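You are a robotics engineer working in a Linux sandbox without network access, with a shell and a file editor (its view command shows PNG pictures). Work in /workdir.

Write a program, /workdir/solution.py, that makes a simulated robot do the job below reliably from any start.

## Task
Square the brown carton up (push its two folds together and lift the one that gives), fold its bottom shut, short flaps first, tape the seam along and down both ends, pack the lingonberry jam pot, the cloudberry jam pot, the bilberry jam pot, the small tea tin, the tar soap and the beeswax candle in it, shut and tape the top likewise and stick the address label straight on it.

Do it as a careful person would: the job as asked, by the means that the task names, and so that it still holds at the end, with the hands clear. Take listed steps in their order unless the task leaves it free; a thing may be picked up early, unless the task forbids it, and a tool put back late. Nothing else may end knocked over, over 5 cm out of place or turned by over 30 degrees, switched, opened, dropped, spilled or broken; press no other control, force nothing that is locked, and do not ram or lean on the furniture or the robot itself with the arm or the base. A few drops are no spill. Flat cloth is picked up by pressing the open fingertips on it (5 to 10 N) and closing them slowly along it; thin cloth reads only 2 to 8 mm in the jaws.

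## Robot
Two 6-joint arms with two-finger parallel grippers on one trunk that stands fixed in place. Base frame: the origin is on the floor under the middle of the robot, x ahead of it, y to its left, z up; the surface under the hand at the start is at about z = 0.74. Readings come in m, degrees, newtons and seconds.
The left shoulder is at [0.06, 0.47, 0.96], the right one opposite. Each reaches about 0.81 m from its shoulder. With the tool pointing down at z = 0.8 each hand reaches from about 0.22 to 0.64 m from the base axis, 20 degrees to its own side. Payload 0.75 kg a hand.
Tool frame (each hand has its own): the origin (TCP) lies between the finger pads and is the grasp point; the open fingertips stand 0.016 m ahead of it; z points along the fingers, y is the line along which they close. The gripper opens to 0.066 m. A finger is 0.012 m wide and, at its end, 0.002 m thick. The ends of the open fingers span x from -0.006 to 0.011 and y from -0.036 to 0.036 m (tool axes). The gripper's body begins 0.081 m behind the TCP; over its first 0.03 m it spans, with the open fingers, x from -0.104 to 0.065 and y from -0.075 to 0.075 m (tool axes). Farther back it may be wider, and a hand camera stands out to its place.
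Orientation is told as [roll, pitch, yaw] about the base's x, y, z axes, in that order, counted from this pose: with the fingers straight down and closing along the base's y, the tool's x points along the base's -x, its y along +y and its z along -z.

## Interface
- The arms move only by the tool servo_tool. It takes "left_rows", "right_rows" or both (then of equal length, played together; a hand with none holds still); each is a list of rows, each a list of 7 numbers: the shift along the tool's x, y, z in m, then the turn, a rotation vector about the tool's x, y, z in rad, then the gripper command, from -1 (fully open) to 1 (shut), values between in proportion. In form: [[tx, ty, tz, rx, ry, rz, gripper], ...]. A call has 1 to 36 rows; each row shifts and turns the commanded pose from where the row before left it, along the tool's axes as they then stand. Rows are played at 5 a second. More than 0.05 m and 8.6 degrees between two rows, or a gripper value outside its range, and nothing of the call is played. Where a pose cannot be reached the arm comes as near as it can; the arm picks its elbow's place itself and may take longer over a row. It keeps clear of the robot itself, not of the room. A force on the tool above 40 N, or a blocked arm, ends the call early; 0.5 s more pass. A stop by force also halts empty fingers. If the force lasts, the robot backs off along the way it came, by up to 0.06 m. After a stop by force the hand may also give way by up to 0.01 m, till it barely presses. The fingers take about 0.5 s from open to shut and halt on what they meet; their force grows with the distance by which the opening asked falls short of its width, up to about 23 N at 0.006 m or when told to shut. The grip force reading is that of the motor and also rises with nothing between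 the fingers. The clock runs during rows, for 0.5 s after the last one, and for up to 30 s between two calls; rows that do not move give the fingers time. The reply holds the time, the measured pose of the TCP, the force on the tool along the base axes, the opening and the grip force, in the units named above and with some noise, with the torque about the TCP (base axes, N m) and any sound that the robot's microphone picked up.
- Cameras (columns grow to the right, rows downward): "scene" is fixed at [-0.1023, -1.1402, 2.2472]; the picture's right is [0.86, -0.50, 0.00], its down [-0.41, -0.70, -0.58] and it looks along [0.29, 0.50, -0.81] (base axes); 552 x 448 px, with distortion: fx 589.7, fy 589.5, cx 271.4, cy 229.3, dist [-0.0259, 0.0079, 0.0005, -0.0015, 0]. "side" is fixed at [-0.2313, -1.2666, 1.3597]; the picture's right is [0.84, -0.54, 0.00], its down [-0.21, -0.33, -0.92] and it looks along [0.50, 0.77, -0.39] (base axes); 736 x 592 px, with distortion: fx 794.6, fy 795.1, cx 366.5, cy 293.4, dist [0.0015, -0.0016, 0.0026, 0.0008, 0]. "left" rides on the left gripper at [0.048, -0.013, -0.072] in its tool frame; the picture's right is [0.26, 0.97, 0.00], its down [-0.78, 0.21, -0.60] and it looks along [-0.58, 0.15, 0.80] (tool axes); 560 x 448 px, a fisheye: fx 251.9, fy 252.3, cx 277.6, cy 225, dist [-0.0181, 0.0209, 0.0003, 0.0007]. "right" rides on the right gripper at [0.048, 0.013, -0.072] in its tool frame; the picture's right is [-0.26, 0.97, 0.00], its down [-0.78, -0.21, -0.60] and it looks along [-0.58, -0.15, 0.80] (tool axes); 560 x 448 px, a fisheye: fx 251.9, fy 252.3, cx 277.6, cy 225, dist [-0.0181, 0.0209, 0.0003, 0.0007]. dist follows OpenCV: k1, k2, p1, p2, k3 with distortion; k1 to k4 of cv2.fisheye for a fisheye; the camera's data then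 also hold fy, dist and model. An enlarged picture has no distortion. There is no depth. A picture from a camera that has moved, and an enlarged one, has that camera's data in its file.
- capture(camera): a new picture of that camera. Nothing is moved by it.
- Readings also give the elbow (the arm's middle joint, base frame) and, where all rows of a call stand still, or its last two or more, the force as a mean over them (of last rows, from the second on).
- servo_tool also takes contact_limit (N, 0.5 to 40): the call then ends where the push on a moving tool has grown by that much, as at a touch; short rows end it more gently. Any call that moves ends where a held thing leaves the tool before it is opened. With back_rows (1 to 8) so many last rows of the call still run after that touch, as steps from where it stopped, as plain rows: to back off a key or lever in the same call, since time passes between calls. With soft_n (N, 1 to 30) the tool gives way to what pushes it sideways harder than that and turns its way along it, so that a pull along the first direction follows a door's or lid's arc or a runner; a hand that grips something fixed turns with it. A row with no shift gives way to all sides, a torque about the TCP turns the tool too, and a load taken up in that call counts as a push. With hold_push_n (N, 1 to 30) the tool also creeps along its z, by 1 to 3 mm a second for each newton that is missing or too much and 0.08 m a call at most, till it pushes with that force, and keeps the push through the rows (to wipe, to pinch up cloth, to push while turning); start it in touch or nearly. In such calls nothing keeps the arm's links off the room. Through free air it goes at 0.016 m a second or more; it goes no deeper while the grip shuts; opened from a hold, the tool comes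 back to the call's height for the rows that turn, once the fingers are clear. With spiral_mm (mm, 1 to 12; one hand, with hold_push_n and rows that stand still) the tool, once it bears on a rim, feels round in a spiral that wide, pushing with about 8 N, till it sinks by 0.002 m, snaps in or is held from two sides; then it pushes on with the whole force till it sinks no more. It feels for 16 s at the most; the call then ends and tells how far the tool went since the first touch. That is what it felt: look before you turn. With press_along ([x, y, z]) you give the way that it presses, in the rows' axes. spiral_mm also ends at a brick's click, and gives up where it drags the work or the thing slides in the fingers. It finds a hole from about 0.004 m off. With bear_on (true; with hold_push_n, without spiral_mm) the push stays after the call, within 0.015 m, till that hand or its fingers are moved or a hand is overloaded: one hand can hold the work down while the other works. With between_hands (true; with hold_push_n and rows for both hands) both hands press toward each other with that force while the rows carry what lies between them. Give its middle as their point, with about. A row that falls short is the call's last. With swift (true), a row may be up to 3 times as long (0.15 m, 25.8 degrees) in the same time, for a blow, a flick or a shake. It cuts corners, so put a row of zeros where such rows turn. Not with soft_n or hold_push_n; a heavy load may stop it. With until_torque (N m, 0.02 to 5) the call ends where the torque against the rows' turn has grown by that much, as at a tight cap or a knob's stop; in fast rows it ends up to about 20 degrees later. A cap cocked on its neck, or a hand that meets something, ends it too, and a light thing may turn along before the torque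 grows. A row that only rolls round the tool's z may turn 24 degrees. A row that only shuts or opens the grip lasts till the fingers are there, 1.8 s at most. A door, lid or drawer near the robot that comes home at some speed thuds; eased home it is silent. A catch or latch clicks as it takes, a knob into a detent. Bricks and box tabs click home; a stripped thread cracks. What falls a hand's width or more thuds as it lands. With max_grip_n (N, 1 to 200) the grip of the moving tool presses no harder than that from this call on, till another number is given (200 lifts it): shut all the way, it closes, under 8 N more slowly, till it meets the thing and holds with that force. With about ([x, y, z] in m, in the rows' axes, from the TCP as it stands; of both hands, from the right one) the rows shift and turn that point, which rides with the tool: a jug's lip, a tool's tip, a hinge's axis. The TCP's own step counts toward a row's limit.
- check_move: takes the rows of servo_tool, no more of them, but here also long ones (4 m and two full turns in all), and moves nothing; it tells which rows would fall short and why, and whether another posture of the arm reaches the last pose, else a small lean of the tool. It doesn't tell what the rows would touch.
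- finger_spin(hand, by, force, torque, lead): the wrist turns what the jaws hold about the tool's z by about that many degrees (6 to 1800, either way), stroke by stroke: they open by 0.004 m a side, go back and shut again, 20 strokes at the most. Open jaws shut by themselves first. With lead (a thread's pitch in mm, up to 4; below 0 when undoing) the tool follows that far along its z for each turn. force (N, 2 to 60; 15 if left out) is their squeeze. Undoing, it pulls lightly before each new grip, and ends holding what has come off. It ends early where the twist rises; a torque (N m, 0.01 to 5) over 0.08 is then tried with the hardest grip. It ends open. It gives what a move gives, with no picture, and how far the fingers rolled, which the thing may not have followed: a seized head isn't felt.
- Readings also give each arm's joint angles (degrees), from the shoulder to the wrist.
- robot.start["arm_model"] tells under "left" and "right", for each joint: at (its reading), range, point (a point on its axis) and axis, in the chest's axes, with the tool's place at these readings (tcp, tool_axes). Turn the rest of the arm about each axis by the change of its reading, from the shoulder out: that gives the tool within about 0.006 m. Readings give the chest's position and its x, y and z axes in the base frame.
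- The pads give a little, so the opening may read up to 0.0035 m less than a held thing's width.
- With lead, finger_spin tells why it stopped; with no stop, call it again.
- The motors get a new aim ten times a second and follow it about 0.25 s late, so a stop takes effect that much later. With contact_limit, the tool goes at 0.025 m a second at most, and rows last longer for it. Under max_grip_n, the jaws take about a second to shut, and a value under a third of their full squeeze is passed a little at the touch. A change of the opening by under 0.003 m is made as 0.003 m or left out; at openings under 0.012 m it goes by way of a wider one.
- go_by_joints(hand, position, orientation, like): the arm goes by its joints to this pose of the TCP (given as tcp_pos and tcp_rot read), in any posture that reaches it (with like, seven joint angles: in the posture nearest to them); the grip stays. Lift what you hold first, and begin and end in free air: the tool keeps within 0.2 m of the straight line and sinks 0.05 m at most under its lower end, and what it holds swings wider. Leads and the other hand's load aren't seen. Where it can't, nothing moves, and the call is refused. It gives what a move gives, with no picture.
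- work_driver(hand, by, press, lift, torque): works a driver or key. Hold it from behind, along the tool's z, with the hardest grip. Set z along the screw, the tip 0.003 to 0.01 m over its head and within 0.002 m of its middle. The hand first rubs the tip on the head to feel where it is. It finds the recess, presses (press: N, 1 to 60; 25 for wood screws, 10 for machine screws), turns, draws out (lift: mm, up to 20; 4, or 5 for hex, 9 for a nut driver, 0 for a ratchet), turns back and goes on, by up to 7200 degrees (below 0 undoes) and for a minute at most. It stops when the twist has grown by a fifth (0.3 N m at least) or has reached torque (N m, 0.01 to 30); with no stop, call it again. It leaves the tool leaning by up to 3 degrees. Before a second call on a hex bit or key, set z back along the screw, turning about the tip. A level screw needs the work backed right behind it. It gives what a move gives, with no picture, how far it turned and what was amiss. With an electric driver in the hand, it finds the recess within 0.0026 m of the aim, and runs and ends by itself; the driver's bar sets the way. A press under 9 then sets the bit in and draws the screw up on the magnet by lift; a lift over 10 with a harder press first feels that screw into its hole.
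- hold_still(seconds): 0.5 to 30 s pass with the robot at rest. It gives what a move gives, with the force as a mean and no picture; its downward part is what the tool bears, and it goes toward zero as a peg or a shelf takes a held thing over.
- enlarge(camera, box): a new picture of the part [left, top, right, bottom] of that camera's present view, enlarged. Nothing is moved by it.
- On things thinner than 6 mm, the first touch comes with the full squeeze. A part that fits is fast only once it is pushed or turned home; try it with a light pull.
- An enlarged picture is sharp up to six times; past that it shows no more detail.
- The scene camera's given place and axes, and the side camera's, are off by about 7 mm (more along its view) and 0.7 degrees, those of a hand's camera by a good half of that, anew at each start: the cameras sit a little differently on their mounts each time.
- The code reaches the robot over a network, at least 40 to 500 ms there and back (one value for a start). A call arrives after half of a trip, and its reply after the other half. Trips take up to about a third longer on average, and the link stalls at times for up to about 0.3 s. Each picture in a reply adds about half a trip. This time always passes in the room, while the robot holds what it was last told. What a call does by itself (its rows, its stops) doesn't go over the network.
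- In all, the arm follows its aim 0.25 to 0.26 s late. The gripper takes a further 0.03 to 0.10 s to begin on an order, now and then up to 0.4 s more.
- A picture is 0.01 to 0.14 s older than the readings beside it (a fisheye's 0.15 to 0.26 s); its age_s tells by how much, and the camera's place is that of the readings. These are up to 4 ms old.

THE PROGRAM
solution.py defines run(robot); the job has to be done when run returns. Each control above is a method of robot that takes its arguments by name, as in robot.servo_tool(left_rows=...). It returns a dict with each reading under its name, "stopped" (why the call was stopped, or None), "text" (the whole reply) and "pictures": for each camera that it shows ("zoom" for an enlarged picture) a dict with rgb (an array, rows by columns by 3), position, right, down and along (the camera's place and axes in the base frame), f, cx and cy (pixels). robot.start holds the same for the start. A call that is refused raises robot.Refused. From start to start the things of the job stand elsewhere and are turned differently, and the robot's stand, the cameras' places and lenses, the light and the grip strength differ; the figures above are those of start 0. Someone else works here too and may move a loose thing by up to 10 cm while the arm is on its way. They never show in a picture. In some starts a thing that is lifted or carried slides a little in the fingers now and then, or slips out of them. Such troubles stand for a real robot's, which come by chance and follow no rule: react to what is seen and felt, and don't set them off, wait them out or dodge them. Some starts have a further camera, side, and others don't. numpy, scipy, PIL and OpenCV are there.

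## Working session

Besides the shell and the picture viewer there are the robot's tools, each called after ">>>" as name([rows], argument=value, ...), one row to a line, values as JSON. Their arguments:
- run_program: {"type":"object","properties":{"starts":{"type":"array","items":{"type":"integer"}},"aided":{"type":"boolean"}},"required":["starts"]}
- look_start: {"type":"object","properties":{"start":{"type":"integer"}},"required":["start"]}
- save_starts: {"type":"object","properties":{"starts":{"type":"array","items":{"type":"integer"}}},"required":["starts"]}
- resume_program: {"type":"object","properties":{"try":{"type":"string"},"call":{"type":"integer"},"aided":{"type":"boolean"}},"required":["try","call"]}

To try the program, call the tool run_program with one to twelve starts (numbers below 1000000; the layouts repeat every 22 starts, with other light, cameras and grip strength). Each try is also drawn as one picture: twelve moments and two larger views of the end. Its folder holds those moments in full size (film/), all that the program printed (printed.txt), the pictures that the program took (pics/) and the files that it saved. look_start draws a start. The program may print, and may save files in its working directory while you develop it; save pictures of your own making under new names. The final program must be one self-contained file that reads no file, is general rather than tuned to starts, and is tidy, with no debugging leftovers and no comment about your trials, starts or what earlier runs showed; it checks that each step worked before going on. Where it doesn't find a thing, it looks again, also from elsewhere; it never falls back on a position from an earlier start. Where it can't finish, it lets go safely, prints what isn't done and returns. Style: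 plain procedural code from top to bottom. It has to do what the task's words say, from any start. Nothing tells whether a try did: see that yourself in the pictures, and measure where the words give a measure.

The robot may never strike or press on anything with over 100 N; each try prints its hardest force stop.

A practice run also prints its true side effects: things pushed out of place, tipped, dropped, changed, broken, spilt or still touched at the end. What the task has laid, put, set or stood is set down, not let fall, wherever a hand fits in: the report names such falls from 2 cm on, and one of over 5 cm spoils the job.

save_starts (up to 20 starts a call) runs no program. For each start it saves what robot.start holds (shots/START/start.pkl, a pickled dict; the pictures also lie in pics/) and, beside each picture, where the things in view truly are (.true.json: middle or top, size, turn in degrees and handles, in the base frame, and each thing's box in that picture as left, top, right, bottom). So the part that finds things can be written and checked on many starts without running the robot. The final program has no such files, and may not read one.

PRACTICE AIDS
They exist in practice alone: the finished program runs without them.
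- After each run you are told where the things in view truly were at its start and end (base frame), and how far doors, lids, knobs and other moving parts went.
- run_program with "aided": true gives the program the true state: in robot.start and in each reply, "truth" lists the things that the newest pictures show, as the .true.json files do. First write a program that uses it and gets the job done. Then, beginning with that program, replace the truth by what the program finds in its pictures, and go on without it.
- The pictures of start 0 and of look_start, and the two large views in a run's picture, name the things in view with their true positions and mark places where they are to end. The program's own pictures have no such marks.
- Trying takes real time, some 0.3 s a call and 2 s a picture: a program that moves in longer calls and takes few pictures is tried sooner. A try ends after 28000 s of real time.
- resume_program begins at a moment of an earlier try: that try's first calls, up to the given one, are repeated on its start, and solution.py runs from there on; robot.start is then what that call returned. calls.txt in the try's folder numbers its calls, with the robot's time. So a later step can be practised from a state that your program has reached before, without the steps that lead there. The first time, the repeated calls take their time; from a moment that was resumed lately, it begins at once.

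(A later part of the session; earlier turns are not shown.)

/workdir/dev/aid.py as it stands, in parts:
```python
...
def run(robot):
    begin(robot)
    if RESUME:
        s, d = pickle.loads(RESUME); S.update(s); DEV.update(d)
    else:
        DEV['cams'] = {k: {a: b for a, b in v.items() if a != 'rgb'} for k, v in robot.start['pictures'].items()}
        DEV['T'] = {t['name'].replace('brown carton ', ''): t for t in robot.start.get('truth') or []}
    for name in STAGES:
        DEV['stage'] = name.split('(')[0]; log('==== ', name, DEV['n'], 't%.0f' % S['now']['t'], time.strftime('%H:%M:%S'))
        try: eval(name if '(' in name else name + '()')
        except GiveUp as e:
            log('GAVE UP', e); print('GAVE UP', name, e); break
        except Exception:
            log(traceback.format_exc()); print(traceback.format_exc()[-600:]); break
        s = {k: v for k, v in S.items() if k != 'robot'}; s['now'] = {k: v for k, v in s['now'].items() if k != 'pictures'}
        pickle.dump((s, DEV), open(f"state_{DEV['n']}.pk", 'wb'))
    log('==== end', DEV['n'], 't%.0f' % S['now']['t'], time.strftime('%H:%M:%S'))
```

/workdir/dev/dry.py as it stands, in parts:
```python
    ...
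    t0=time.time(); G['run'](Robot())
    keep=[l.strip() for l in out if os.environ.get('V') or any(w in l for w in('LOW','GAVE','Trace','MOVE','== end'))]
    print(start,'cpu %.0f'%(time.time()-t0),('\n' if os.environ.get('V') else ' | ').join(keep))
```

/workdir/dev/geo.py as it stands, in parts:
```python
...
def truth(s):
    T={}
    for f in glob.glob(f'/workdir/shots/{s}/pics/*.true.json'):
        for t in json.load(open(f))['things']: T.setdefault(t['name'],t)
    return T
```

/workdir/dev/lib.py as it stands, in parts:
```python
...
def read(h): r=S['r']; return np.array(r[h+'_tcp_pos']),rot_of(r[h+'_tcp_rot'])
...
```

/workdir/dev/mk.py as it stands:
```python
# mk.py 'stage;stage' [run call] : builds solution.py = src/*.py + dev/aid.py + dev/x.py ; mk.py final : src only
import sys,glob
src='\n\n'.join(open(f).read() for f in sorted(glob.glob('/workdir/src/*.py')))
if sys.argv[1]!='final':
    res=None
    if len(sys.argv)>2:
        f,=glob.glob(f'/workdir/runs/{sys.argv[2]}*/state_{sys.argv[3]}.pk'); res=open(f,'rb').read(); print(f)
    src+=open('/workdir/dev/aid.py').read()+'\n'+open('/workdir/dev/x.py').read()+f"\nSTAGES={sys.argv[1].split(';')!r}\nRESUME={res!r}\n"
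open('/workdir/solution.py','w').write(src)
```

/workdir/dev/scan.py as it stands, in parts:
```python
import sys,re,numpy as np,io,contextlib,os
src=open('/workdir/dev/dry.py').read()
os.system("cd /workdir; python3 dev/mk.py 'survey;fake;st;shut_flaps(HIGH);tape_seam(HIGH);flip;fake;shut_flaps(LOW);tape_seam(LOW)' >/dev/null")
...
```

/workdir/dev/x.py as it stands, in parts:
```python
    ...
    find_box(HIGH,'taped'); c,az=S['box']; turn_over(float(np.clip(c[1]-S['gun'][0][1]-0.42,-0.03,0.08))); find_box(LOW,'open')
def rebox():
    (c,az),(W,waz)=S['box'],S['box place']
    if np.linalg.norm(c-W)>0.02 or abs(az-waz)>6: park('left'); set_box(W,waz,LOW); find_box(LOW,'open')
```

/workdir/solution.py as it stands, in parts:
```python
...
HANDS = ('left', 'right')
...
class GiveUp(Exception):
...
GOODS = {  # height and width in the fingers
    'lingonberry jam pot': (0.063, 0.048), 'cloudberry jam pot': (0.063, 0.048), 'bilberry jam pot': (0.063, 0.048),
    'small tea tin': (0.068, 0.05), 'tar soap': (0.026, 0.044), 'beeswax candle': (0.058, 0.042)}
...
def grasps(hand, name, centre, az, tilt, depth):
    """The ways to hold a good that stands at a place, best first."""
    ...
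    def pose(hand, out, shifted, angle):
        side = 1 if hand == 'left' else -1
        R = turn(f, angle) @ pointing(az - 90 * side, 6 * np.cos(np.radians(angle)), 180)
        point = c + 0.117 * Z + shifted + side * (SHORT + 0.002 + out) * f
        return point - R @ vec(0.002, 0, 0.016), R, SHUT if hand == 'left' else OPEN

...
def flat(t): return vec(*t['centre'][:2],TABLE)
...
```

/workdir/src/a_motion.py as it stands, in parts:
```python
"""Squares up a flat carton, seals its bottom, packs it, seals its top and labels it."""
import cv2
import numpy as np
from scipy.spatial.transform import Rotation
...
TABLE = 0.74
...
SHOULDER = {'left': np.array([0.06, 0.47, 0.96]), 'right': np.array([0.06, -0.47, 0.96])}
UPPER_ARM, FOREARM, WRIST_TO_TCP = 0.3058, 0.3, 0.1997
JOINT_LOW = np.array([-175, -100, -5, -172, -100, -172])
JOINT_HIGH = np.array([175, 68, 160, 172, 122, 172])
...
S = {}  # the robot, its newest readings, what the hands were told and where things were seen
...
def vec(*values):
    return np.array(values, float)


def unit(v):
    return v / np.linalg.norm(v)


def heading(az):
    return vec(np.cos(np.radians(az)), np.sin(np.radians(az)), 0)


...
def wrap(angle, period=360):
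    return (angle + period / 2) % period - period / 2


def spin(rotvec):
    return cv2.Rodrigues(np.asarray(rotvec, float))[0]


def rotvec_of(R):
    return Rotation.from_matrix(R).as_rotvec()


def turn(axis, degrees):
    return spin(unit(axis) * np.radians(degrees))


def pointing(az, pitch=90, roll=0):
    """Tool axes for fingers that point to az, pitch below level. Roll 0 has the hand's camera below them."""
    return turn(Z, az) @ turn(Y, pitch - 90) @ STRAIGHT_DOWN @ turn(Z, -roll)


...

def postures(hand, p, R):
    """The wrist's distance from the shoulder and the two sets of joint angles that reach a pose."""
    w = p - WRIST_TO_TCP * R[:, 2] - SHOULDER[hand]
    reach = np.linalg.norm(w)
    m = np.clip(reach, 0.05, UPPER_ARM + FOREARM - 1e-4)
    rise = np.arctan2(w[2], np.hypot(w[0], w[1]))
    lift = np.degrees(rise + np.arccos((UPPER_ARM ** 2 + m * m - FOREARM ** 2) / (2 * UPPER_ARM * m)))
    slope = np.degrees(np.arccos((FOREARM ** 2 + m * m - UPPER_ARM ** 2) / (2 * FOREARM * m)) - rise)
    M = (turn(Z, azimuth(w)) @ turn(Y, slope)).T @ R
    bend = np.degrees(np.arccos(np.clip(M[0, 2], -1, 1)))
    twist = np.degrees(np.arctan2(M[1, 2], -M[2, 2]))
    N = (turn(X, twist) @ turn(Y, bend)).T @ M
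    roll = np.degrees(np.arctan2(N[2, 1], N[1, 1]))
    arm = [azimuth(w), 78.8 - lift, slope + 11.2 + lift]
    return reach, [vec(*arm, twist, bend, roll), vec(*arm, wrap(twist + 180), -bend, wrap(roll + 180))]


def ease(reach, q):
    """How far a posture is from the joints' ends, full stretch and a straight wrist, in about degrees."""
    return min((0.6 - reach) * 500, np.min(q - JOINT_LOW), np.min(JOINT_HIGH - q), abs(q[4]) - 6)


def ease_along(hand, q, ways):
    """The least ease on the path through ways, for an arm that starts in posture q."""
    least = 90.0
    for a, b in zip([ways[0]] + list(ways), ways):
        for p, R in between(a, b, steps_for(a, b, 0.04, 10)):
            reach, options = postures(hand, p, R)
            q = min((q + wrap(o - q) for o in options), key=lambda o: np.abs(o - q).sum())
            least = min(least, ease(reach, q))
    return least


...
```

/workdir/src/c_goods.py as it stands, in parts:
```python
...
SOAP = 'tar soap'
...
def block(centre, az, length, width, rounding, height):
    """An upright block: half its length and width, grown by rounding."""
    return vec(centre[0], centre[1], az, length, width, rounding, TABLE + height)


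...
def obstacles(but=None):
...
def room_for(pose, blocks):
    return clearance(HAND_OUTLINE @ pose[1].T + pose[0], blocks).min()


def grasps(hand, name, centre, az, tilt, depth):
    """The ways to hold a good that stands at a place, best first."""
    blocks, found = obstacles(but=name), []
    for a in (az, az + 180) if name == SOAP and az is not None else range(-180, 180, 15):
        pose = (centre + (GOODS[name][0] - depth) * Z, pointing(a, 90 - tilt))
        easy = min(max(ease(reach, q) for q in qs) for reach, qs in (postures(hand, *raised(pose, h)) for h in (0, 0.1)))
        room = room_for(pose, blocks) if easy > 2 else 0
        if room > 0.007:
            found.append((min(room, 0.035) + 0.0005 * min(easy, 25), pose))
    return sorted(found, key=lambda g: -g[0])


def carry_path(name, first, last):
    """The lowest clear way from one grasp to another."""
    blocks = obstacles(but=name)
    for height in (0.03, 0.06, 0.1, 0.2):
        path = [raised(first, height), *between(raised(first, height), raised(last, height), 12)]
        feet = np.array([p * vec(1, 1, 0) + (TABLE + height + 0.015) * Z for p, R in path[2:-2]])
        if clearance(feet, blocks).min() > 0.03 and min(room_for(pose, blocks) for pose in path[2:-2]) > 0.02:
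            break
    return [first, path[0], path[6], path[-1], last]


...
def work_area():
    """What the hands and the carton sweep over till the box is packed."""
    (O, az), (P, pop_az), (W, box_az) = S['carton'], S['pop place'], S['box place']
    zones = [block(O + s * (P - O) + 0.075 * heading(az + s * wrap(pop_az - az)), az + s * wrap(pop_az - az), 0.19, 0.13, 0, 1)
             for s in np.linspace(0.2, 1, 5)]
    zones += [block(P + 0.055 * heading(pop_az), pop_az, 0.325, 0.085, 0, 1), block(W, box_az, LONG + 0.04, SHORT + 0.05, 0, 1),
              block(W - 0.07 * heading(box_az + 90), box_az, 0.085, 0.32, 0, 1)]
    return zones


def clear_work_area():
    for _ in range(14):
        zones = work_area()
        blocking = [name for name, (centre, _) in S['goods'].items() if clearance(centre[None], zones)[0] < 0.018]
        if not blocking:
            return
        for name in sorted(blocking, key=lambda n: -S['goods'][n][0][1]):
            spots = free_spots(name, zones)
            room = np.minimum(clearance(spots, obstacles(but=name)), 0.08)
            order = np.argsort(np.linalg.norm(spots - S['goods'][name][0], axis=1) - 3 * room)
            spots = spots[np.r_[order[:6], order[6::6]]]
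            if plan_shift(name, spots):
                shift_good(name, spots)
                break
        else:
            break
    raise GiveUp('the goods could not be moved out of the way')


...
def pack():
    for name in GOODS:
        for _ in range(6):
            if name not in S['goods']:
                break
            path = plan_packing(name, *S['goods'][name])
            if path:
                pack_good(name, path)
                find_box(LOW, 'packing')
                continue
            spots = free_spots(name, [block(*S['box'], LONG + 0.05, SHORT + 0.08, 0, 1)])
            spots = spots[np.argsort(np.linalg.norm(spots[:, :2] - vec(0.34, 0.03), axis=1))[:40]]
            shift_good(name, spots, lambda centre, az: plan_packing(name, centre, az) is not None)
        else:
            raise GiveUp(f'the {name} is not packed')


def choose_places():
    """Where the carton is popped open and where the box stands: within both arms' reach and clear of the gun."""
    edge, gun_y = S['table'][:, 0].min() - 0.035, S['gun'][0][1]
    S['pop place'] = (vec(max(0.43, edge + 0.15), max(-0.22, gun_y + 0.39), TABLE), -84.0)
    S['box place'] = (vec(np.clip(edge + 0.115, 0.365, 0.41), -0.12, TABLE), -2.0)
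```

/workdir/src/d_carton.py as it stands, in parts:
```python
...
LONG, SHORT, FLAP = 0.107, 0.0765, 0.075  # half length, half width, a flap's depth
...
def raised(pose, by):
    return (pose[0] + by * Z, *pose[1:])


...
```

```bash
cd /workdir && cat dev/geo.py dev/tv.py dev/mont.py; python3 - <<'E'
import sys; sys.path.insert(0,'dev'); import geo, json
T=geo.truth(0)
for k,v in T.items(): print(k,{a:b for a,b in v.items() if a not in('name','box')})
E
```

```text
import numpy as np, cv2, json, glob, pickle
from scipy.spatial.transform import Rotation as Rot
def cam_axes(p): return np.array([p['right'],p['down'],p['along']],float)
def project(p,X):
    d=(np.atleast_2d(X)-np.array(p['position']))@cam_axes(p).T
    fy=p.get('fy',p['f'])
    if p.get('model')=='fisheye':
        r=np.hypot(d[:,0],d[:,1])+1e-12; th=np.arctan2(r,d[:,2]); k=p['dist']
        td=th*(1+k[0]*th**2+k[1]*th**4+k[2]*th**6+k[3]*th**8)
        x,y=d[:,0]*td/r,d[:,1]*td/r
    else:
        x,y=d[:,0]/d[:,2],d[:,1]/d[:,2]
        if p.get('model')=='radial':
            k=p['dist']; r2=x*x+y*y; s=1+k[0]*r2+k[1]*r2*r2
            x,y=x*s+2*k[2]*x*y+k[3]*(r2+2*x*x), y*s+k[2]*(r2+2*y*y)+2*k[3]*x*y
    return np.c_[p['cx']+p['f']*x,p['cy']+fy*y]
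def rays(p,uv):
    uv=np.atleast_2d(uv).astype(float)
    x=(uv[:,0]-p['cx'])/p['f']; y=(uv[:,1]-p['cy'])/p.get('fy',p['f'])
    if p.get('model')=='fisheye':
        td=np.hypot(x,y)+1e-12; th=td.copy(); k=p['dist']
        for _ in range(8): th=td/(1+k[0]*th**2+k[1]*th**4+k[2]*th**6+k[3]*th**8)
        d=np.c_[x/td*np.sin(th),y/td*np.sin(th),np.cos(th)]
    else:
        if p.get('model')=='radial':
            k=p['dist']; x0,y0=x,y
            for _ in range(6):
                r2=x*x+y*y; s=1+k[0]*r2+k[1]*r2*r2
                x,y=(x0-2*k[2]*x*y-k[3]*(r2+2*x*x))/s,(y0-k[2]*(r2+2*y*y)-2*k[3]*x*y)/s
        d=np.c_[x,y,np.ones_like(x)]; d/=np.linalg.norm(d,axis=1)[:,None]
    return d@cam_axes(p)
def on_plane(p,uv,z):
    d=rays(p,uv); o=np.array(p['position'])
    return o+d*((z-o[2])/d[:,2])[:,None]
def topview(p,x0,x1,y0,y1,z,res):
    xs=np.arange(x1,x0,-res); ys=np.arange(y1,y0,-res)
    X,Y=np.meshgrid(xs,ys,indexing='ij')
    uv=project(p,np.c_[X.ravel(),Y.ravel(),np.full(X.size,z)]).reshape(X.shape+(2,)).astype(np.float32)
    return cv2.remap(p['rgb'],uv[...,0],uv[...,1],cv2.INTER_LINEAR)
def load(f):
    p=json.load(open(f[:-4]+'.json')); p['rgb']=cv2.imread(f)[...,::-1].copy(); return p
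def truth(s):
    T={}
    for f in glob.glob(f'/workdir/shots/{s}/pics/*.true.json'):
        for t in json.load(open(f))['things']: T.setdefault(t['name'],t)
    return T
import sys,numpy as np,cv2; sys.path.insert(0,'/workdir/dev'); import geo
ims=[]
for s in map(int,sys.argv[2:]):
    p=geo.load(f'/workdir/shots/{s}/pics/000_scene.png'); z=float(sys.argv[1])
    a=geo.topview(p,0.1,0.8,-0.95,0.5,z,0.003)[...,::-1].copy()
    for x in (0.2,0.3,0.4,0.5,0.6,0.7): cv2.line(a,(0,int((0.8-x)/0.003)),(8,int((0.8-x)/0.003)),(255,255,0))
    for y in np.arange(-0.9,0.5,0.1): cv2.line(a,(int((0.5-y)/0.003),0),(int((0.5-y)/0.003),14 if abs(y)<0.01 else 6),(255,255,0))
    cv2.putText(a,str(s),(12,25),0,0.7,(0,255,0),2); ims.append(a)
while len(ims)%4: ims.append(ims[0]*0)
cv2.imwrite('/workdir/v/a.png',np.vstack([np.hstack(ims[i:i+4]) for i in range(0,len(ims),4)]))
import sys, cv2, numpy as np
def mont(files, out, cols=3, scale=1.0, labels=None):
    ims=[]
    for i,f in enumerate(files):
        im=cv2.imread(f) if isinstance(f,str) else f
        if im is None: im=np.zeros((448,560,3),np.uint8)
        if scale!=1: im=cv2.resize(im,None,fx=scale,fy=scale,interpolation=cv2.INTER_AREA if scale<1 else cv2.INTER_CUBIC)
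        im=im.copy()
        lab=labels[i] if labels else (f[-28:] if isinstance(f,str) else str(i))
        cv2.putText(im,lab,(4,14),0,0.45,(0,0,0),3); cv2.putText(im,lab,(4,14),0,0.45,(0,255,255),1)
        ims.append(im)
    h=max(i.shape[0] for i in ims); w=max(i.shape[1] for i in ims)
    rows=(len(ims)+cols-1)//cols
    M=np.zeros((rows*h,cols*w,3),np.uint8)
    for k,im in enumerate(ims):
        M[(k//cols)*h:(k//cols)*h+im.shape[0],(k%cols)*w:(k%cols)*w+im.shape[1]]=im
    cv2.imwrite(out,M)
if __name__=='__main__':
    mont(sys.argv[4:],sys.argv[1],int(sys.argv[2]),float(sys.argv[3]))
lingonberry jam pot {'centre': [0.489, -0.037, 0.771], 'size': [0.048, 0.048, 0.063], 'yaw': 61.0, 'tilt': 0, 'foot_top_z': [0.74, 0.803]}
brown carton inside {'top': [0.466, -0.408, 0.818], 'size': [0.198, 0.138], 'yaw': -84.0}
cloudberry jam pot {'centre': [0.441, 0.077, 0.771], 'size': [0.048, 0.048, 0.063], 'yaw': 95.0, 'tilt': 0, 'foot_top_z': [0.74, 0.803]}
bilberry jam pot {'centre': [0.554, -0.177, 0.771], 'size': [0.048, 0.048, 0.063], 'yaw': 4.0, 'tilt': 0, 'foot_top_z': [0.74, 0.803]}
small tea tin {'centre': [0.429, -0.203, 0.774], 'size': [0.05, 0.05, 0.068], 'yaw': 118.0, 'tilt': 0, 'foot_top_z': [0.74, 0.808]}
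tar soap {'centre': [0.326, 0.108, 0.753], 'size': [0.066, 0.044, 0.026], 'yaw': 143.0, 'tilt': 0, 'foot_top_z': [0.74, 0.766]}
beeswax candle {'centre': [0.387, -0.046, 0.769], 'size': [0.042, 0.042, 0.058], 'yaw': 60.0, 'tilt': 0, 'foot_top_z': [0.74, 0.798]}
address label {'centre': [0.599, -0.046, 0.815], 'size': [0.076, 0.114, 0.0], 'yaw': -94.0, 'tilt': 0, 'foot_top_z': [0.814, 0.816]}
brown carton left bottom flap {'centre': [0.423, -0.383, 0.748], 'handles': [[0.396, -0.409, 0.749]], 'moves': 'turns', 'axis': [0.1, -0.99, 0.03], 'pivot': [0.461, -0.379, 0.748], 'now': 0.0, 'shut_open': [90.0, 0.0]}
brown carton front bottom flap {'centre': [0.422, -0.413, 0.742], 'handles': [[0.389, -0.382, 0.742]], 'moves': 'turns', 'axis': [-0.1, 0.99, 0.0], 'pivot': [0.46, -0.409, 0.742], 'now': 0.0, 'shut_open': [90.0, 0.0]}
brown carton left wall {'centre': [0.505, -0.374, 0.748], 'moves': 'turns', 'axis': [-0.99, -0.1, 0.0], 'pivot': [0.512, -0.449, 0.749], 'now': 2.0, 'shut_open': [90.0, 0.0]}
brown carton back bottom flap {'centre': [0.437, -0.562, 0.751], 'handles': [[0.411, -0.599, 0.751]], 'moves': 'turns', 'axis': [0.1, -0.99, 0.0], 'pivot': [0.475, -0.558, 0.751], 'now': 0.0, 'shut_open': [90.0, 0.0]}
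brown carton back wall {'centre': [0.523, -0.553, 0.751], 'moves': 'turns', 'axis': [-0.99, -0.1, 0.0], 'pivot': [0.533, -0.658, 0.749], 'now': 178.0, 'shut_open': [90.0, 0.0]}
brown carton left top flap {'centre': [0.587, -0.366, 0.748], 'handles': [[0.617, -0.363, 0.748]], 'moves': 'turns', 'axis': [-0.1, 0.99, -0.03], 'pivot': [0.549, -0.37, 0.748], 'now': 0.0, 'shut_open': [90.0, 0.0]}
brown carton right bottom flap {'centre': [0.444, -0.592, 0.744], 'handles': [[0.412, -0.571, 0.744]], 'moves': 'turns', 'axis': [-0.1, 0.99, -0.03], 'pivot': [0.482, -0.588, 0.744], 'now': -0.0, 'shut_open': [90.0, 0.0]}
brown carton front top flap {'centre': [0.594, -0.396, 0.742], 'handles': [[0.623, -0.393, 0.742]], 'moves': 'turns', 'axis': [0.1, -0.99, 0.0], 'pivot': [0.556, -0.399, 0.742], 'now': 0.0, 'shut_open': [90.0, 0.0]}
```

View /workdir/start0/pics/000_side.png

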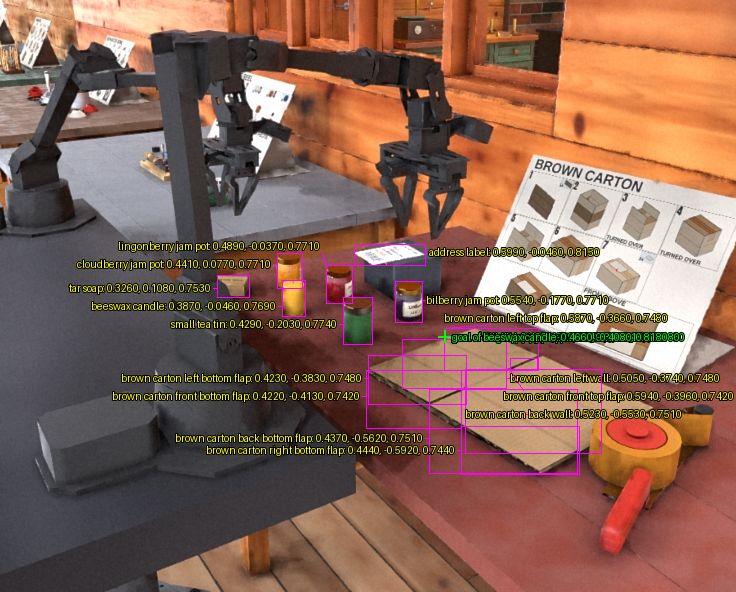

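```bash
cd /workdir && python3 dev/tv.py 0.75 $(seq 0 21)
```

```text
(no output)
```

View /workdir/v/a.png

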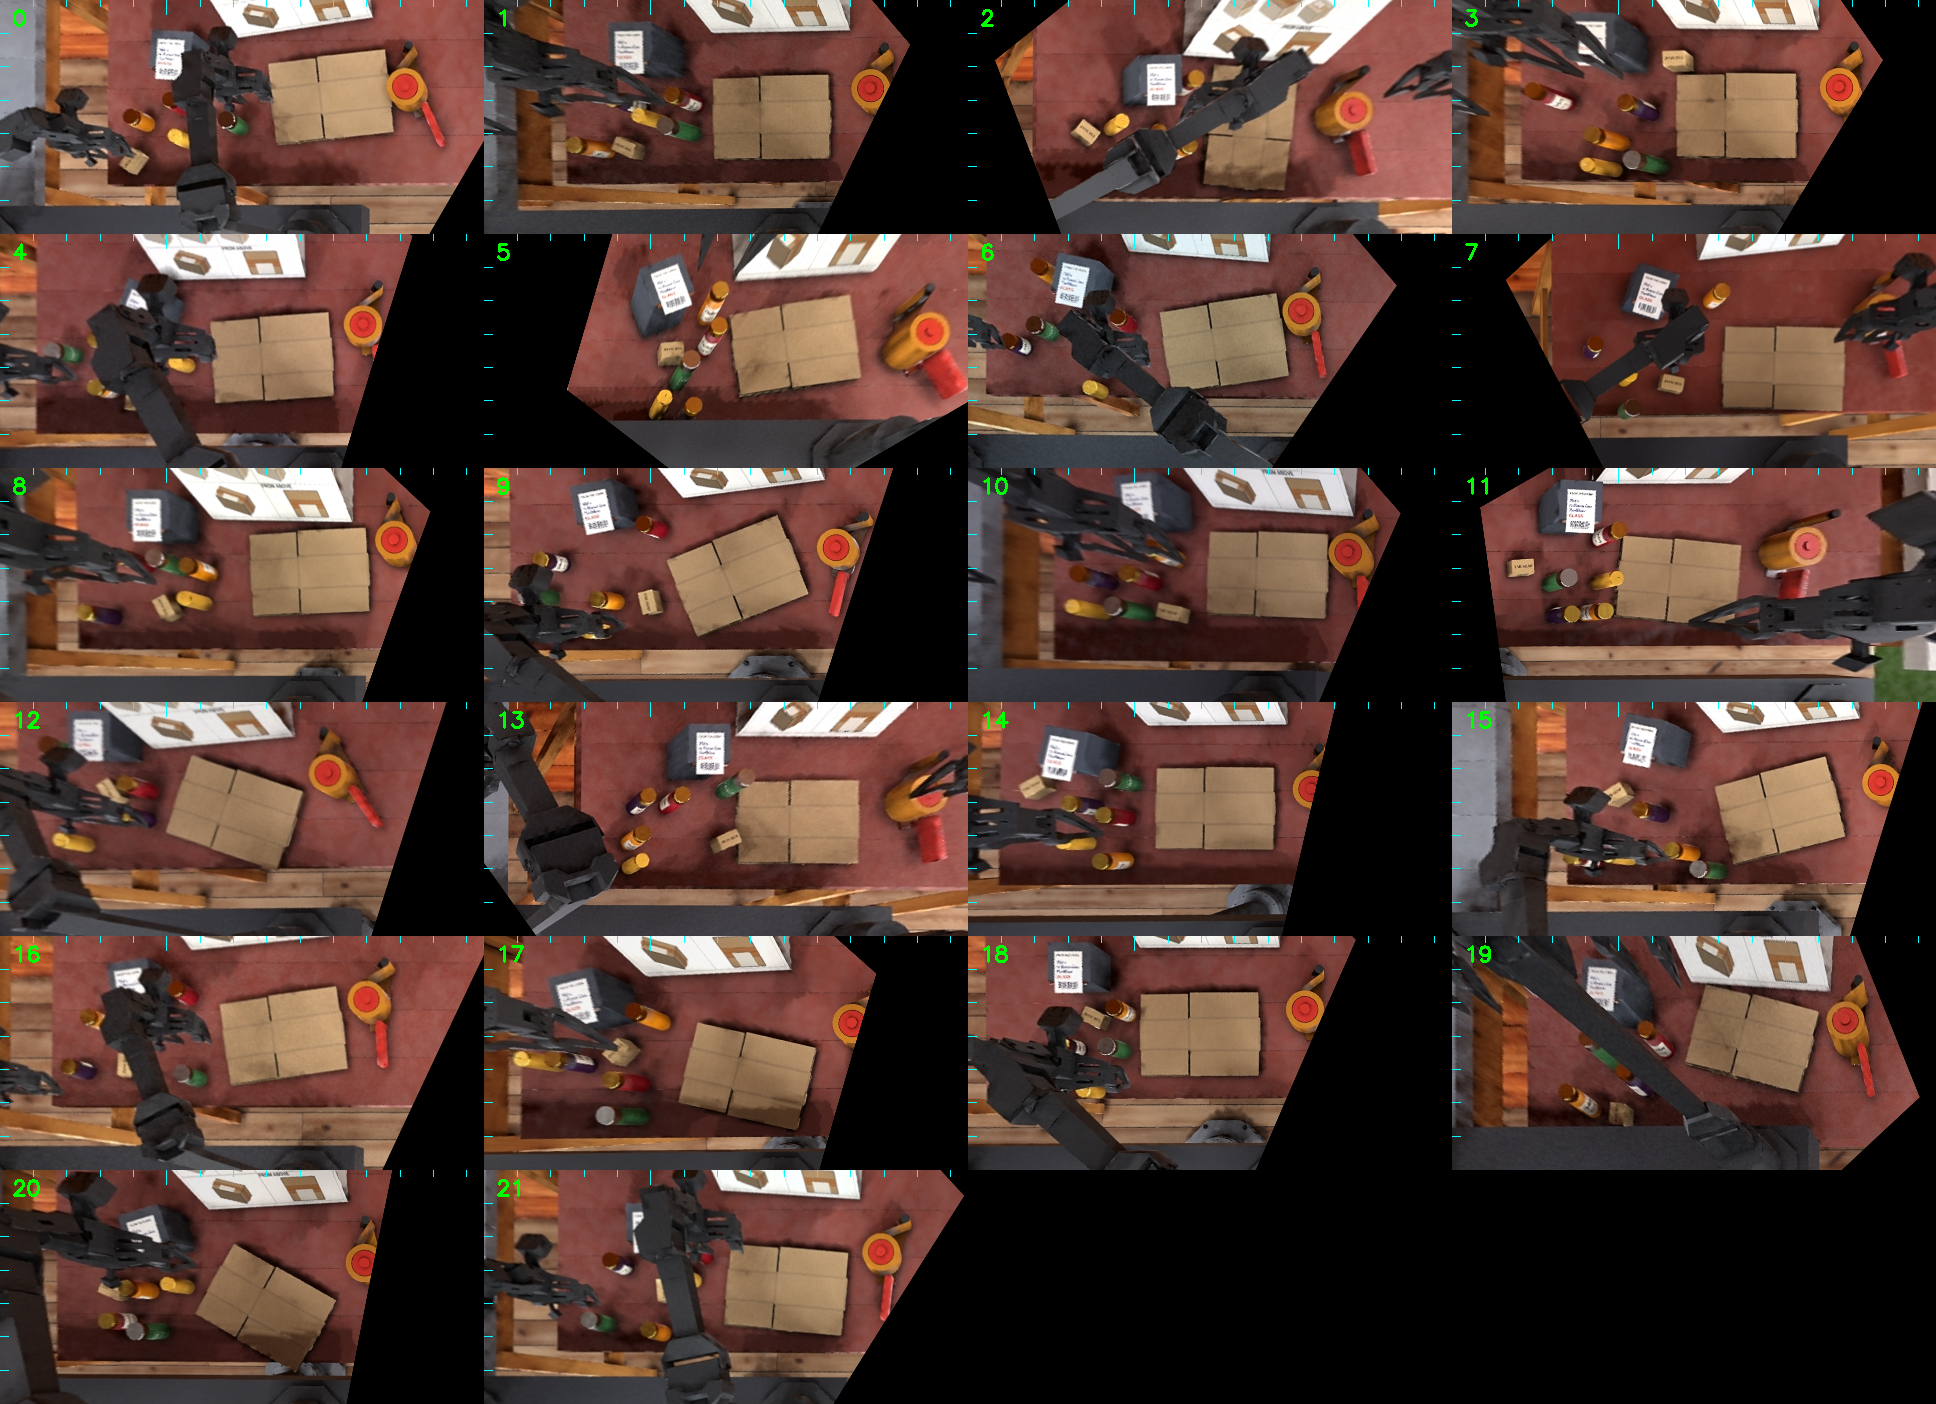

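```bash
cd /workdir && python3 - <<'E'
s=open('src/a_motion.py').read()
old=s[s.index("def postures(hand, p, R):"):s.index("def ease_along(")]
new='''def postures(hand, p, R):
    """The wrist's distance from the shoulder and the two sets of joint angles that reach a pose."""
    x, y, z = (p - WRIST_TO_TCP * R[:, 2] - SHOULDER[hand]).tolist()
    reach = math.sqrt(x * x + y * y + z * z)
    m = min(max(reach, 0.05), UPPER_ARM + FOREARM - 1e-4)
    waist, rise = math.atan2(y, x), math.atan2(z, math.hypot(x, y))
    lift = rise + math.acos((UPPER_ARM ** 2 + m * m - FOREARM ** 2) / (2 * UPPER_ARM * m))
    slope = math.acos((FOREARM ** 2 + m * m - UPPER_ARM ** 2) / (2 * FOREARM * m)) - rise
    cw, sw, cs, ss = math.cos(waist), math.sin(waist), math.cos(slope), math.sin(slope)
    M = (np.array([[cw * cs, sw * cs, -ss], [-sw, cw, 0], [cw * ss, sw * ss, cs]]) @ R).tolist()
    bend, twist = math.atan2(math.hypot(M[1][2], M[2][2]), M[0][2]), math.atan2(M[1][2], -M[2][2])
    ct, st = math.cos(twist), math.sin(twist)
    roll = math.atan2(math.sin(bend) * M[0][1] + math.cos(bend) * (ct * M[2][1] - st * M[1][1]), ct * M[1][1] + st * M[2][1])
    waist, lift, slope, twist, bend, roll = map(math.degrees, (waist, lift, slope, twist, bend, roll))
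    arm = [waist, 78.8 - lift, slope + 11.2 + lift]
    return reach, np.array([arm + [twist, bend, roll], arm + [wrap(twist + 180), -bend, wrap(roll + 180)]])


def ease(reach, q):
    """How far a posture is from the joints' ends, full stretch and a straight wrist, in about degrees."""
    return min((0.6 - reach) * 500, np.minimum(q - JOINT_LOW, JOINT_HIGH - q).min(), abs(q[4]) - 6)


'''
s=s.replace(old,new)
s=s.replace("""            q = min((q + wrap(o - q) for o in options), key=lambda o: np.abs(o - q).sum())
""","""            changes = wrap(options - q)
            q = q + changes[np.abs(changes).sum(axis=1).argmin()]
""")
s=s.replace("import cv2\n","import math\n\nimport cv2\n")
s=s.replace("    return Rotation.from_matrix(R).as_rotvec()","    return cv2.Rodrigues(R)[0].ravel()")
s=s.replace("    return spin(unit(axis) * np.radians(degrees))","    return spin(axis * math.radians(degrees))")
s=s.replace("return vec(np.cos(np.radians(az)), np.sin(np.radians(az)), 0)","return vec(math.cos(math.radians(az)), math.sin(math.radians(az)), 0)")
open('src/a_motion.py','w').write(s)
E
grep -n "turn(" src/*.py | grep -v "turn([XYZf]," | grep -v "return(" | cut -c1-150
python3 - <<'E'
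import numpy as np,time
G={}; exec(open('/workdir/src/a_motion.py').read(),G)
H={}; exec(open('/workdir/solution.py').read(),H)
from scipy.spatial.transform import Rotation
e=0
for i in range(500):
    R=Rotation.random().as_matrix(); p=np.random.uniform([.2,-.5,.8],[.5,.2,1.])
    a=G['postures']('right',p,R); b=H['postures']('right',p,R); e=max(e,np.abs(G['wrap'](a[1]-np.array(b[1]))).max())
    for ang in (np.pi,np.pi-1e-7,np.pi-1e-4,1e-4,2e-6):
        v=np.random.randn(3); v*=ang/np.linalg.norm(v); Q=G['spin'](v); e=max(e,np.abs(G['spin'](G['rotvec_of'](Q))-Q).max())
print(e)
E
```

```text
src/a_motion.py:56:def turn(axis, degrees):
src/d_carton.py:151:    R = turn(inward, np.interp(angle, [30, 70], [0, 16])) @ pointing(azimuth(inward), pitch, 90)
src/d_carton.py:158:    R = turn(-inward, 16) @ pointing(azimuth(-inward), np.interp(angle - lift * 1000, [35, 60, 90], [45, 50, 60]), 90)
1.9998830606545422e-06
```

```bash
cd /workdir && python3 - <<'E'
s=open('src/c_goods.py').read()
s=s.replace("""    zones += [block(P + 0.055 * heading(pop_az), pop_az, 0.325, 0.085, 0, 1), block(W, box_az, LONG + 0.04, SHORT + 0.05, 0, 1),
              block(W - 0.07 * heading(box_az + 90), box_az, 0.085, 0.32, 0, 1)]
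    return zones
""","""    return zones + [block(P + 0.055 * heading(pop_az), pop_az, 0.325, 0.085, 0, 1),
                    block(P - 0.2 * heading(pop_az + 90), pop_az, 0.1, 0.2, 0, 1),
                    block(W - 0.07 * heading(box_az + 90), box_az, 0.085, 0.32, 0, 1),
                    block(W - 0.07 * heading(box_az + 90), box_az, LONG + 0.05, SHORT + 0.12, 0, 1)]
""")
s=s.replace("""            order = np.argsort(np.linalg.norm(spots - S['goods'][name][0], axis=1) - 3 * room)
            spots = spots[np.r_[order[:6], order[6::6]]]
""","""            out_of_reach = np.linalg.norm((spots - SHOULDER['right'])[:, :2], axis=1) > 0.58
            order = np.argsort(0.4 * np.linalg.norm(spots - S['goods'][name][0], axis=1) - 4 * room + 0.3 * out_of_reach)
            spots = spots[np.r_[order[:3], order[3::8]]]
""")
s=s.replace("""    S['box place'] = (vec(np.clip(edge + 0.115, 0.365, 0.41), -0.12, TABLE), -2.0)""","""    S['box place'] = (vec(np.clip(edge + 0.115, 0.365, 0.41), -0.12, TABLE), -2.0)
    S['packing place'] = (S['box place'][0] - 0.12 * Y, -2.0)""")
s=s.replace("vec(0.34, 0.03)","vec(0.36, -0.01)")
open('src/c_goods.py','w').write(s)
s=open('dev/x.py').read()
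s=s.replace("""def rebox():
    (c,az),(W,waz)=S['box'],S['box place']""","""def rebox(place='box place'):
    (c,az),(W,waz)=S['box'],S[place]""")
open('dev/x.py','w').write(s)
s=open('dev/dry.py').read()
s=s.replace("'== end'","'==== end'")
open('dev/dry.py','w').write(s)
E
echo "survey;clear_work_area;place_carton;sq;st;shut_flaps(HIGH);tape_seam(HIGH);flip;rebox('packing place');pack;rebox;shut_flaps(LOW);tape_seam(LOW)" > dev/ALL
python3 dev/mk.py "$(cat dev/ALL)" && (python3 dev/dry.py $(seq 0 10) > /tmp/a.txt 2>&1 & python3 dev/dry.py $(seq 11 21) > /tmp/b.txt 2>&1; wait; cat /tmp/a.txt /tmp/b.txt | sed 's/MOVE //g; s/  */ /g; s/0\././g'| cut -c1-700)
```

```text
0 cpu 1 tar s [.33 .11] [.37 .16] | LOW EASE (travel) -3 right pick_up:340 | LOW EASE -3 right pick_up:341 | cloud [.44 .08] [ .31 -.55] | LOW EASE (travel) -5 right pick_up:340 | LOW EASE -5 right pick_up:341 | lingo [ .49 -.04] [ .46 -.83] | beesw [ .39 -.05] [ .28 -.82] | LOW EASE (travel) -6 right pick_up:340 | LOW EASE -6 right pick_up:341 | bilbe [ .55 -.18] [ .37 -.89] | small [ .43 -.2 ] [ .28 -.62] | tar s [.37 .16] [ .35 -.01] | ==== shut_flaps(LOW) 342 t733 20:07:16 | ==== tape_seam(LOW) 374 t807 20:07:16 | ==== end 430 t931 20:07:16
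1 cpu 1 LOW EASE (travel) -5 right pick_up:340 | LOW EASE -5 right pick_up:341 | tar s [.36 .08] [ .63 -.37] | LOW EASE (travel) -2 right pick_up:340 | LOW EASE -2 right pick_up:341 | bilbe [.49 .05] [ .63 -.46] | beesw [ .44 -.02] [ .63 -.56] | small [ .41 -.1 ] [ .29 -.58] | lingo [ .5 -.12] [ .45 -.8 ] | cloud [.36 .16] [ .36 -.01] | ==== shut_flaps(LOW) 326 t695 20:07:17 | ==== tape_seam(LOW) 358 t769 20:07:17 | ==== end 414 t893 20:07:17
2 cpu 1 beesw [.42 .08] [ .24 -.51] | small [.3 .04] [.25 .04] | bilbe [ .38 -.03] [ .55 -.69] | cloud [ .34 -.11] [ .38 -.74] | lingo [ .54 -.13] [ .49 -.78] | tar s [.4 .16] [ .35 -.02] | ==== shut_flaps(LOW) 335 t714 20:07:18 | ==== tape_seam(LOW) 367 t788 20:07:18 | ==== end 423 t912 20:07:18
GAVE UP pack no way to move the tar soap
3 cpu 1 beesw [.29 .02] [ .63 -.37] | cloud [ .37 -. ] [ .29 -.58] | bilbe [ .46 -.09] [ .63 -.46] | small [ .3 -.12] [ .3 -.8] | lingo [.49 .16] [ .36 -.01] | GAVE UP no way to move the tar soap | ==== end 282 t603 20:07:19
GAVE UP clear_work_area the goods could not be moved out of the way
4 cpu 0 LOW EASE (travel) -6 right pick_up:340 | LOW EASE -6 right pick_up:341 | lingo [.43 .05] [ .25 -.54] | beesw [ .42 -.06] [ .24 -.42] | GAVE UP the goods could not be moved out of the way | ==== end 39 t68 20:07:20
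GAVE UP clear_work_area the goods could not be moved out of the way
5 cpu 1 beesw [ .27 -.02] [.25 .05] | small [ .36 -.08] [ .26 -.54] | bilbe [ .24 -.09] [ .24 -.42] | lingo [ .46 -.16] [ .25 -.64] | cloud [ .56 -.16] [ .41 -.79] | GAVE UP the goods could not be moved out of the way | ==== end 70 t132 20:07:20
6 cpu 1 LOW EASE (travel) -5 right pick_up:340 | LOW EASE -5 right pick_up:341 | beesw [.32 .1 ] [ .28 -.66] | LOW EASE (travel) -1 right pick_up:340 | LOW EASE -1 right pick_up:341 | lingo [.52 .02] [ .61 -.6 ] | cloud [.66 .25] [ .36 -.02] | bilbe [.45 .33] [ .36 -.02] | small [.49 .25] [ .36 -.02] | tar s [.5 .16] [ .36 -.02] | ==== shut_flaps(LOW) 332 t704 20:07:21 | ==== tape_seam(LOW) 364 t778 20:07:21 | ==== end 420 t900 20:07:21
GAVE UP pack no way to move the tar soap
7 cpu 9 LOW EASE (travel) -6 right pick_up:340 | LOW EASE -6 right pick_up:341 | bilbe [.45 .09] [ .61 -.37] | beesw [ .36 -.01] [ .59 -.54] | small [ .27 -.02] [ .26 -.76] | tar s [ .35 -.15] [ .61 -.63] | lingo [ .46 -.2 ] [ .62 -.46] | GAVE UP no way to move the tar soap | ==== end 279 t603 20:07:30
8 cpu 1 LOW EASE (travel) -4 right pick_up:340 | LOW EASE -4 right pick_up:341 | tar s [.38 . ] [ .29 -.55] | LOW EASE (travel) -6 right pick_up:340 | LOW EASE -6 right pick_up:341 | small [ .51 -.03] [ .5 -.8] | beesw [ .4 -.1] [ .29 -.64] | cloud [ .49 -.12] [ .29 -.82] | lingo [.51 .07] [ .36 -.01] | bilbe [.36 .18] [ .36 -.01] | ==== shut_flaps(LOW) 328 t697 20:07:32 | ==== tape_seam(LOW) 360 t770 20:07:32 | ==== end 416 t893 20:07:32
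GAVE UP pack no way to move the lingonberry jam pot
9 cpu 1 beesw [.32 .12] [ .62 -.5 ] | cloud [.4 .08] [ .32 -.65] | tar s [ .4 -.02] [ .41 -.71] | LOW EASE (travel) -0 left look_at:1026 | GAVE UP no way to move the lingonberry jam pot | ==== end 213 t438 20:07:32
10 cpu 1 beesw [.35 .09] [ .3 -.65] | bilbe [.44 .07] [ .4 -.67] | small [ .35 -.03] [ .48 -.64] | lingo [ .44 -.06] [ .61 -.64] | cloud [ .51 -.13] [ .43 -.91] | tar s [ .35 -.13] [ .31 -.92] | ==== shut_flaps(LOW) 329 t712 20:07:34 | ==== tape_seam(LOW) 361 t786 20:07:34 | ==== end 417 t909 20:07:34
GAVE UP pack no way to move the lingonberry jam pot
11 cpu 1 cloud [.36 .08] [ .64 -.42] | beesw [.45 .04] [ .34 -.58] | GAVE UP no way to move the lingonberry jam pot | ==== end 201 t411 20:07:15
12 cpu 1 bilbe [.45 .05] [ .64 -.4 ] | LOW EASE (travel) -2 left look_at:1026 | lingo [.54 .05] [ .36 -.01] | cloud [.52 .29] [ .36 -.01] | small [.65 .26] [ .36 -.01] | tar s [.53 .14] [ .36 -.01] | beesw [.38 .24] [ .36 -.01] | ==== shut_flaps(LOW) 330 t682 20:07:16 | ==== tape_seam(LOW) 362 t756 20:07:16 | ==== end 416 t867 20:07:16
13 cpu 1 LOW EASE (travel) -5 right pick_up:340 | LOW EASE -5 right pick_up:341 | cloud [.39 .06] [ .63 -.37] | beesw [.32 .06] [ .29 -.7 ] | LOW EASE (travel) -0 right pick_up:340 | LOW EASE -0 right pick_up:341 | bilbe [.5 .04] [ .63 -.46] | lingo [ .5 -.06] [ .63 -.55] | tar s [ .39 -.23] [ .38 -.7 ] | LOW EASE -3 right lift_off:515 | small [ .55 -.23] [ .41 -.92] | ==== shut_flaps(LOW) 325 t695 20:07:17 | ==== tape_seam(LOW) 357 t769 20:07:17 | ==== end 413 t892 20:07:17
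GAVE UP pack no way to move the small tea tin
14 cpu 1 beesw [.39 .13] [.39 .17] | bilbe [.5 .1] [.43 .27] | cloud [.34 .02] [ .34 -.67] | LOW EASE (travel) -5 right pick_up:340 | LOW EASE -5 right pick_up:341 | lingo [.46 .01] [ .45 -.67] | bilbe [.43 .27] [ .36 -.01] | GAVE UP no way to move the small tea tin | ==== end 272 t569 20:07:19
GAVE UP pack no way to move the cloudberry jam pot
15 cpu 17 LOW EASE (travel) -2 right pick_up:340 | LOW EASE -2 right pick_up:341 | lingo [.34 .1 ] [ .33 -.7 ] | tar s [.53 .02] [.54 .04] | beesw [ .34 -. ] [ .33 -.61] | bilbe [ .47 -.1 ] [ .39 -.94] | cloud [ .35 -.2 ] [ .65 -.26] | LOW EASE -0 right lift_off:515 | small [ .3 -.28] [ .66 -.37] | LOW EASE (travel) -2 left look_at:1026 | GAVE UP no way to move the cloudberry jam pot | ==== end 259 t544 20:07:36
GAVE UP pack no way to move the lingonberry jam pot
16 cpu 1 tar s [.43 .11] [.31 .25] | small [ .39 -.1 ] [ .31 -.69] | GAVE UP no way to move the lingonberry jam pot | ==== end 204 t425 20:07:36
GAVE UP clear_work_area the goods could not be moved out of the way
17 cpu 0 small [.27 . ] [.24 .05] | lingo [ .37 -. ] [ .24 -.55] | cloud [ .55 -.06] [ .6 -.28] | GAVE UP the goods could not be moved out of the way | ==== end 50 t86 20:07:37
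GAVE UP pack no way to move the tar soap
18 cpu 1 beesw [.33 .11] [ .46 -.65] | small [.45 .03] [ .59 -.64] | LOW EASE (travel) -3 left pick_up:340 | LOW EASE -3 left pick_up:341 | cloud [.56 .02] [.58 .28] | LOW EASE (travel) -2 left look_at:1026 | lingo [.42 .29] [ .36 -.01] | cloud [.58 .28] [ .36 -.01] | bilbe [.46 .16] [ .36 -.01] | GAVE UP no way to move the tar soap | ==== end 296 t628 20:07:38
19 cpu 1 cloud [.3 .09] [ .25 -.54] | small [.45 .03] [ .25 -.72] | tar s [ .27 -. ] [.25 .05] | bilbe [ .36 -.07] [ .36 -.78] | lingo [ .48 -.13] [ .46 -.82] | tar s [.25 .05] [ .36 -.01] | beesw [.58 .1 ] [ .36 -.01] | ==== shut_flaps(LOW) 344 t735 20:07:39 | ==== tape_seam(LOW) 376 t808 20:07:39 | ==== end 432 t933 20:07:39
20 cpu 1 lingo [.33 .11] [.24 .07] | cloud [.42 .06] [ .6 -.26] | small [.3 .03] [ .28 -.54] | beesw [ .44 -.05] [ .58 -.5 ] | bilbe [.55 .12] [ .36 -. ] | tar s [.43 .15] [ .36 -. ] | ==== shut_flaps(LOW) 329 t693 20:07:40 | ==== tape_seam(LOW) 361 t766 20:07:40 | ==== end 417 t890 20:07:40
21 cpu 1 small [.34 .14] [.34 .16] | cloud [ .31 -.02] [ .63 -.36] | tar s [ .44 -.04] [ .63 -.45] | beesw [ .47 -.12] [ .28 -.74] | lingo [ .55 -.15] [ .61 -.62] | bilbe [.51 .09] [ .36 -. ] | small [.34 .16] [ .36 -. ] | ==== shut_flaps(LOW) 339 t713 20:07:41 | ==== tape_seam(LOW) 371 t787 20:07:42 | ==== end 427 t912 20:07:42
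```

```bash
cd /workdir && cat > dev/t7.py <<'E'
import sys,numpy as np,pickle
sys.path.insert(0,'dev'); import geo
G={}; exec(open('solution.py').read(),G); globals().update(G)
for st in range(22):
    T=geo.truth(st)
    if 'brown carton' not in T:
        t=T['brown carton inside']; T['brown carton']=dict(name='brown carton',yaw=t['yaw'],centre=np.array(t['top'])+0.042*G['heading'](t['yaw']+90))
    T.setdefault('red tape gun',dict(name='red tape gun',centre=[0.48,T['address label']['centre'][1]-0.66,0.77],yaw=0))
    S['goods']={n:(flat(T[n]),T[n]['yaw']) for n in GOODS}
    S['gun']=(flat(T['red tape gun']),T['red tape gun']['yaw']); S['label']=(flat(T['address label']),T['address label']['yaw']+90)
    S['carton']=(flat(T['brown carton']),T['brown carton']['yaw']); S['sheet']=(vec(0.9,0,TABLE),0)
    goods=dict(S['goods'])
    for n,(c,az) in goods.items():
        S['goods']=goods
        r={(h[0],t):round(g[0][0]*1000) for t in (0,15,30,45,60) for h in HANDS for g in [grasps(h,n,c,az,t,0.012)] if g}
        if not any(t<=30 for h,t in r):
            S['goods']={n:goods[n]}
            r2={(h[0],t):round(g[0][0]*1000) for t in (0,15,30,45,60) for h in HANDS for g in [grasps(h,n,c,az,t,0.012)] if g}
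            print(st,n,c[:2],az,'label',S['label'][0][:2],r,'alone',r2)
E
python3 dev/t7.py
```

```text
3 tar soap [ 0.607 -0.183] 92.0 label [ 0.605 -0.02 ] {} alone {}
4 tar soap [0.314 0.086] -7.0 label [0.545 0.032] {('l', 45): 23} alone {('l', 0): 48, ('l', 15): 48, ('l', 30): 48, ('l', 45): 37}
5 tar soap [ 0.44  -0.055] 93.0 label [ 0.544 -0.024] {} alone {}
6 tar soap [0.501 0.158] 158.0 label [0.601 0.139] {} alone {('l', 15): 33, ('l', 30): 31, ('l', 45): 27, ('l', 60): 33}
9 lingonberry jam pot [ 0.614 -0.046] -141.0 label [0.643 0.073] {('r', 45): 38, ('r', 60): 17} alone {('r', 45): 38, ('r', 60): 17}
11 lingonberry jam pot [0.582 0.04 ] -177.0 label [0.625 0.159] {('l', 45): 12, ('l', 60): 11, ('r', 60): 15} alone {('l', 45): 16, ('l', 60): 19, ('r', 60): 15}
12 tar soap [0.534 0.144] 32.0 label [0.655 0.13 ] {} alone {('l', 15): 18, ('l', 30): 36, ('l', 45): 37, ('l', 60): 33}
14 small tea tin [ 0.567 -0.004] 1.0 label [0.616 0.113] {('r', 45): 29, ('r', 60): 22} alone {('l', 45): 14, ('r', 45): 40, ('l', 60): 13, ('r', 60): 27}
16 lingonberry jam pot [ 0.635 -0.071] -163.0 label [0.626 0.045] {('r', 45): 24, ('r', 60): 17} alone {('r', 45): 24, ('r', 60): 17}
17 tar soap [0.459 0.043] 137.0 label [0.565 0.067] {} alone {('l', 60): 19}
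18 tar soap [0.547 0.107] 64.0 label [0.655 0.13 ] {} alone {}
```

```bash
cd /workdir && python3 - <<'E'
s=open('src/c_goods.py').read()
old=s[s.index("def grasps("):s.index("def carry_path(")]
new='''def grasps(hand, name, centre, az, tilt, depth, slack=0):
    """The ways to hold a good that stands at a place, best first. The jaws may be askew on the soap by slack."""
    blocks, found = obstacles(but=name), []
    turns = [(a, 0) for a in range(-180, 180, 15)]
    if name == SOAP and az is not None:
        turns = [(az + half + askew, askew) for half in (0, 180) for askew in range(-slack, slack + 1, 8)]
    for a, askew in turns:
        pose = (centre + (GOODS[name][0] - depth) * Z, pointing(a, 90 - tilt))
        easy = min(max(ease(reach, q) for q in qs) for reach, qs in (postures(hand, *raised(pose, h)) for h in (0, 0.07)))
        room = room_for(pose, blocks) if easy > 2 else 0
        if room > 0.007:
            found.append((min(room, 0.035) + 0.0005 * (min(easy, 25) - abs(askew)), pose))
    return sorted(found, key=lambda g: -g[0])


'''
s=s.replace(old,new)
open('src/c_goods.py','w').write(s)
E
python3 dev/mk.py survey; sed -i 's/t,0.012)/t,0.012,24)/g' dev/t7.py; python3 dev/t7.py
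```

```text
3 tar soap [ 0.607 -0.183] 92.0 label [ 0.605 -0.02 ] {} alone {}
5 tar soap [ 0.44  -0.055] 93.0 label [ 0.544 -0.024] {} alone {('r', 45): 10, ('r', 60): 14}
9 lingonberry jam pot [ 0.614 -0.046] -141.0 label [0.643 0.073] {('r', 45): 38, ('r', 60): 17} alone {('r', 45): 38, ('r', 60): 17}
16 lingonberry jam pot [ 0.635 -0.071] -163.0 label [0.626 0.045] {('r', 45): 24, ('r', 60): 17} alone {('r', 45): 24, ('r', 60): 17}
18 tar soap [0.547 0.107] 64.0 label [0.655 0.13 ] {} alone {}
```

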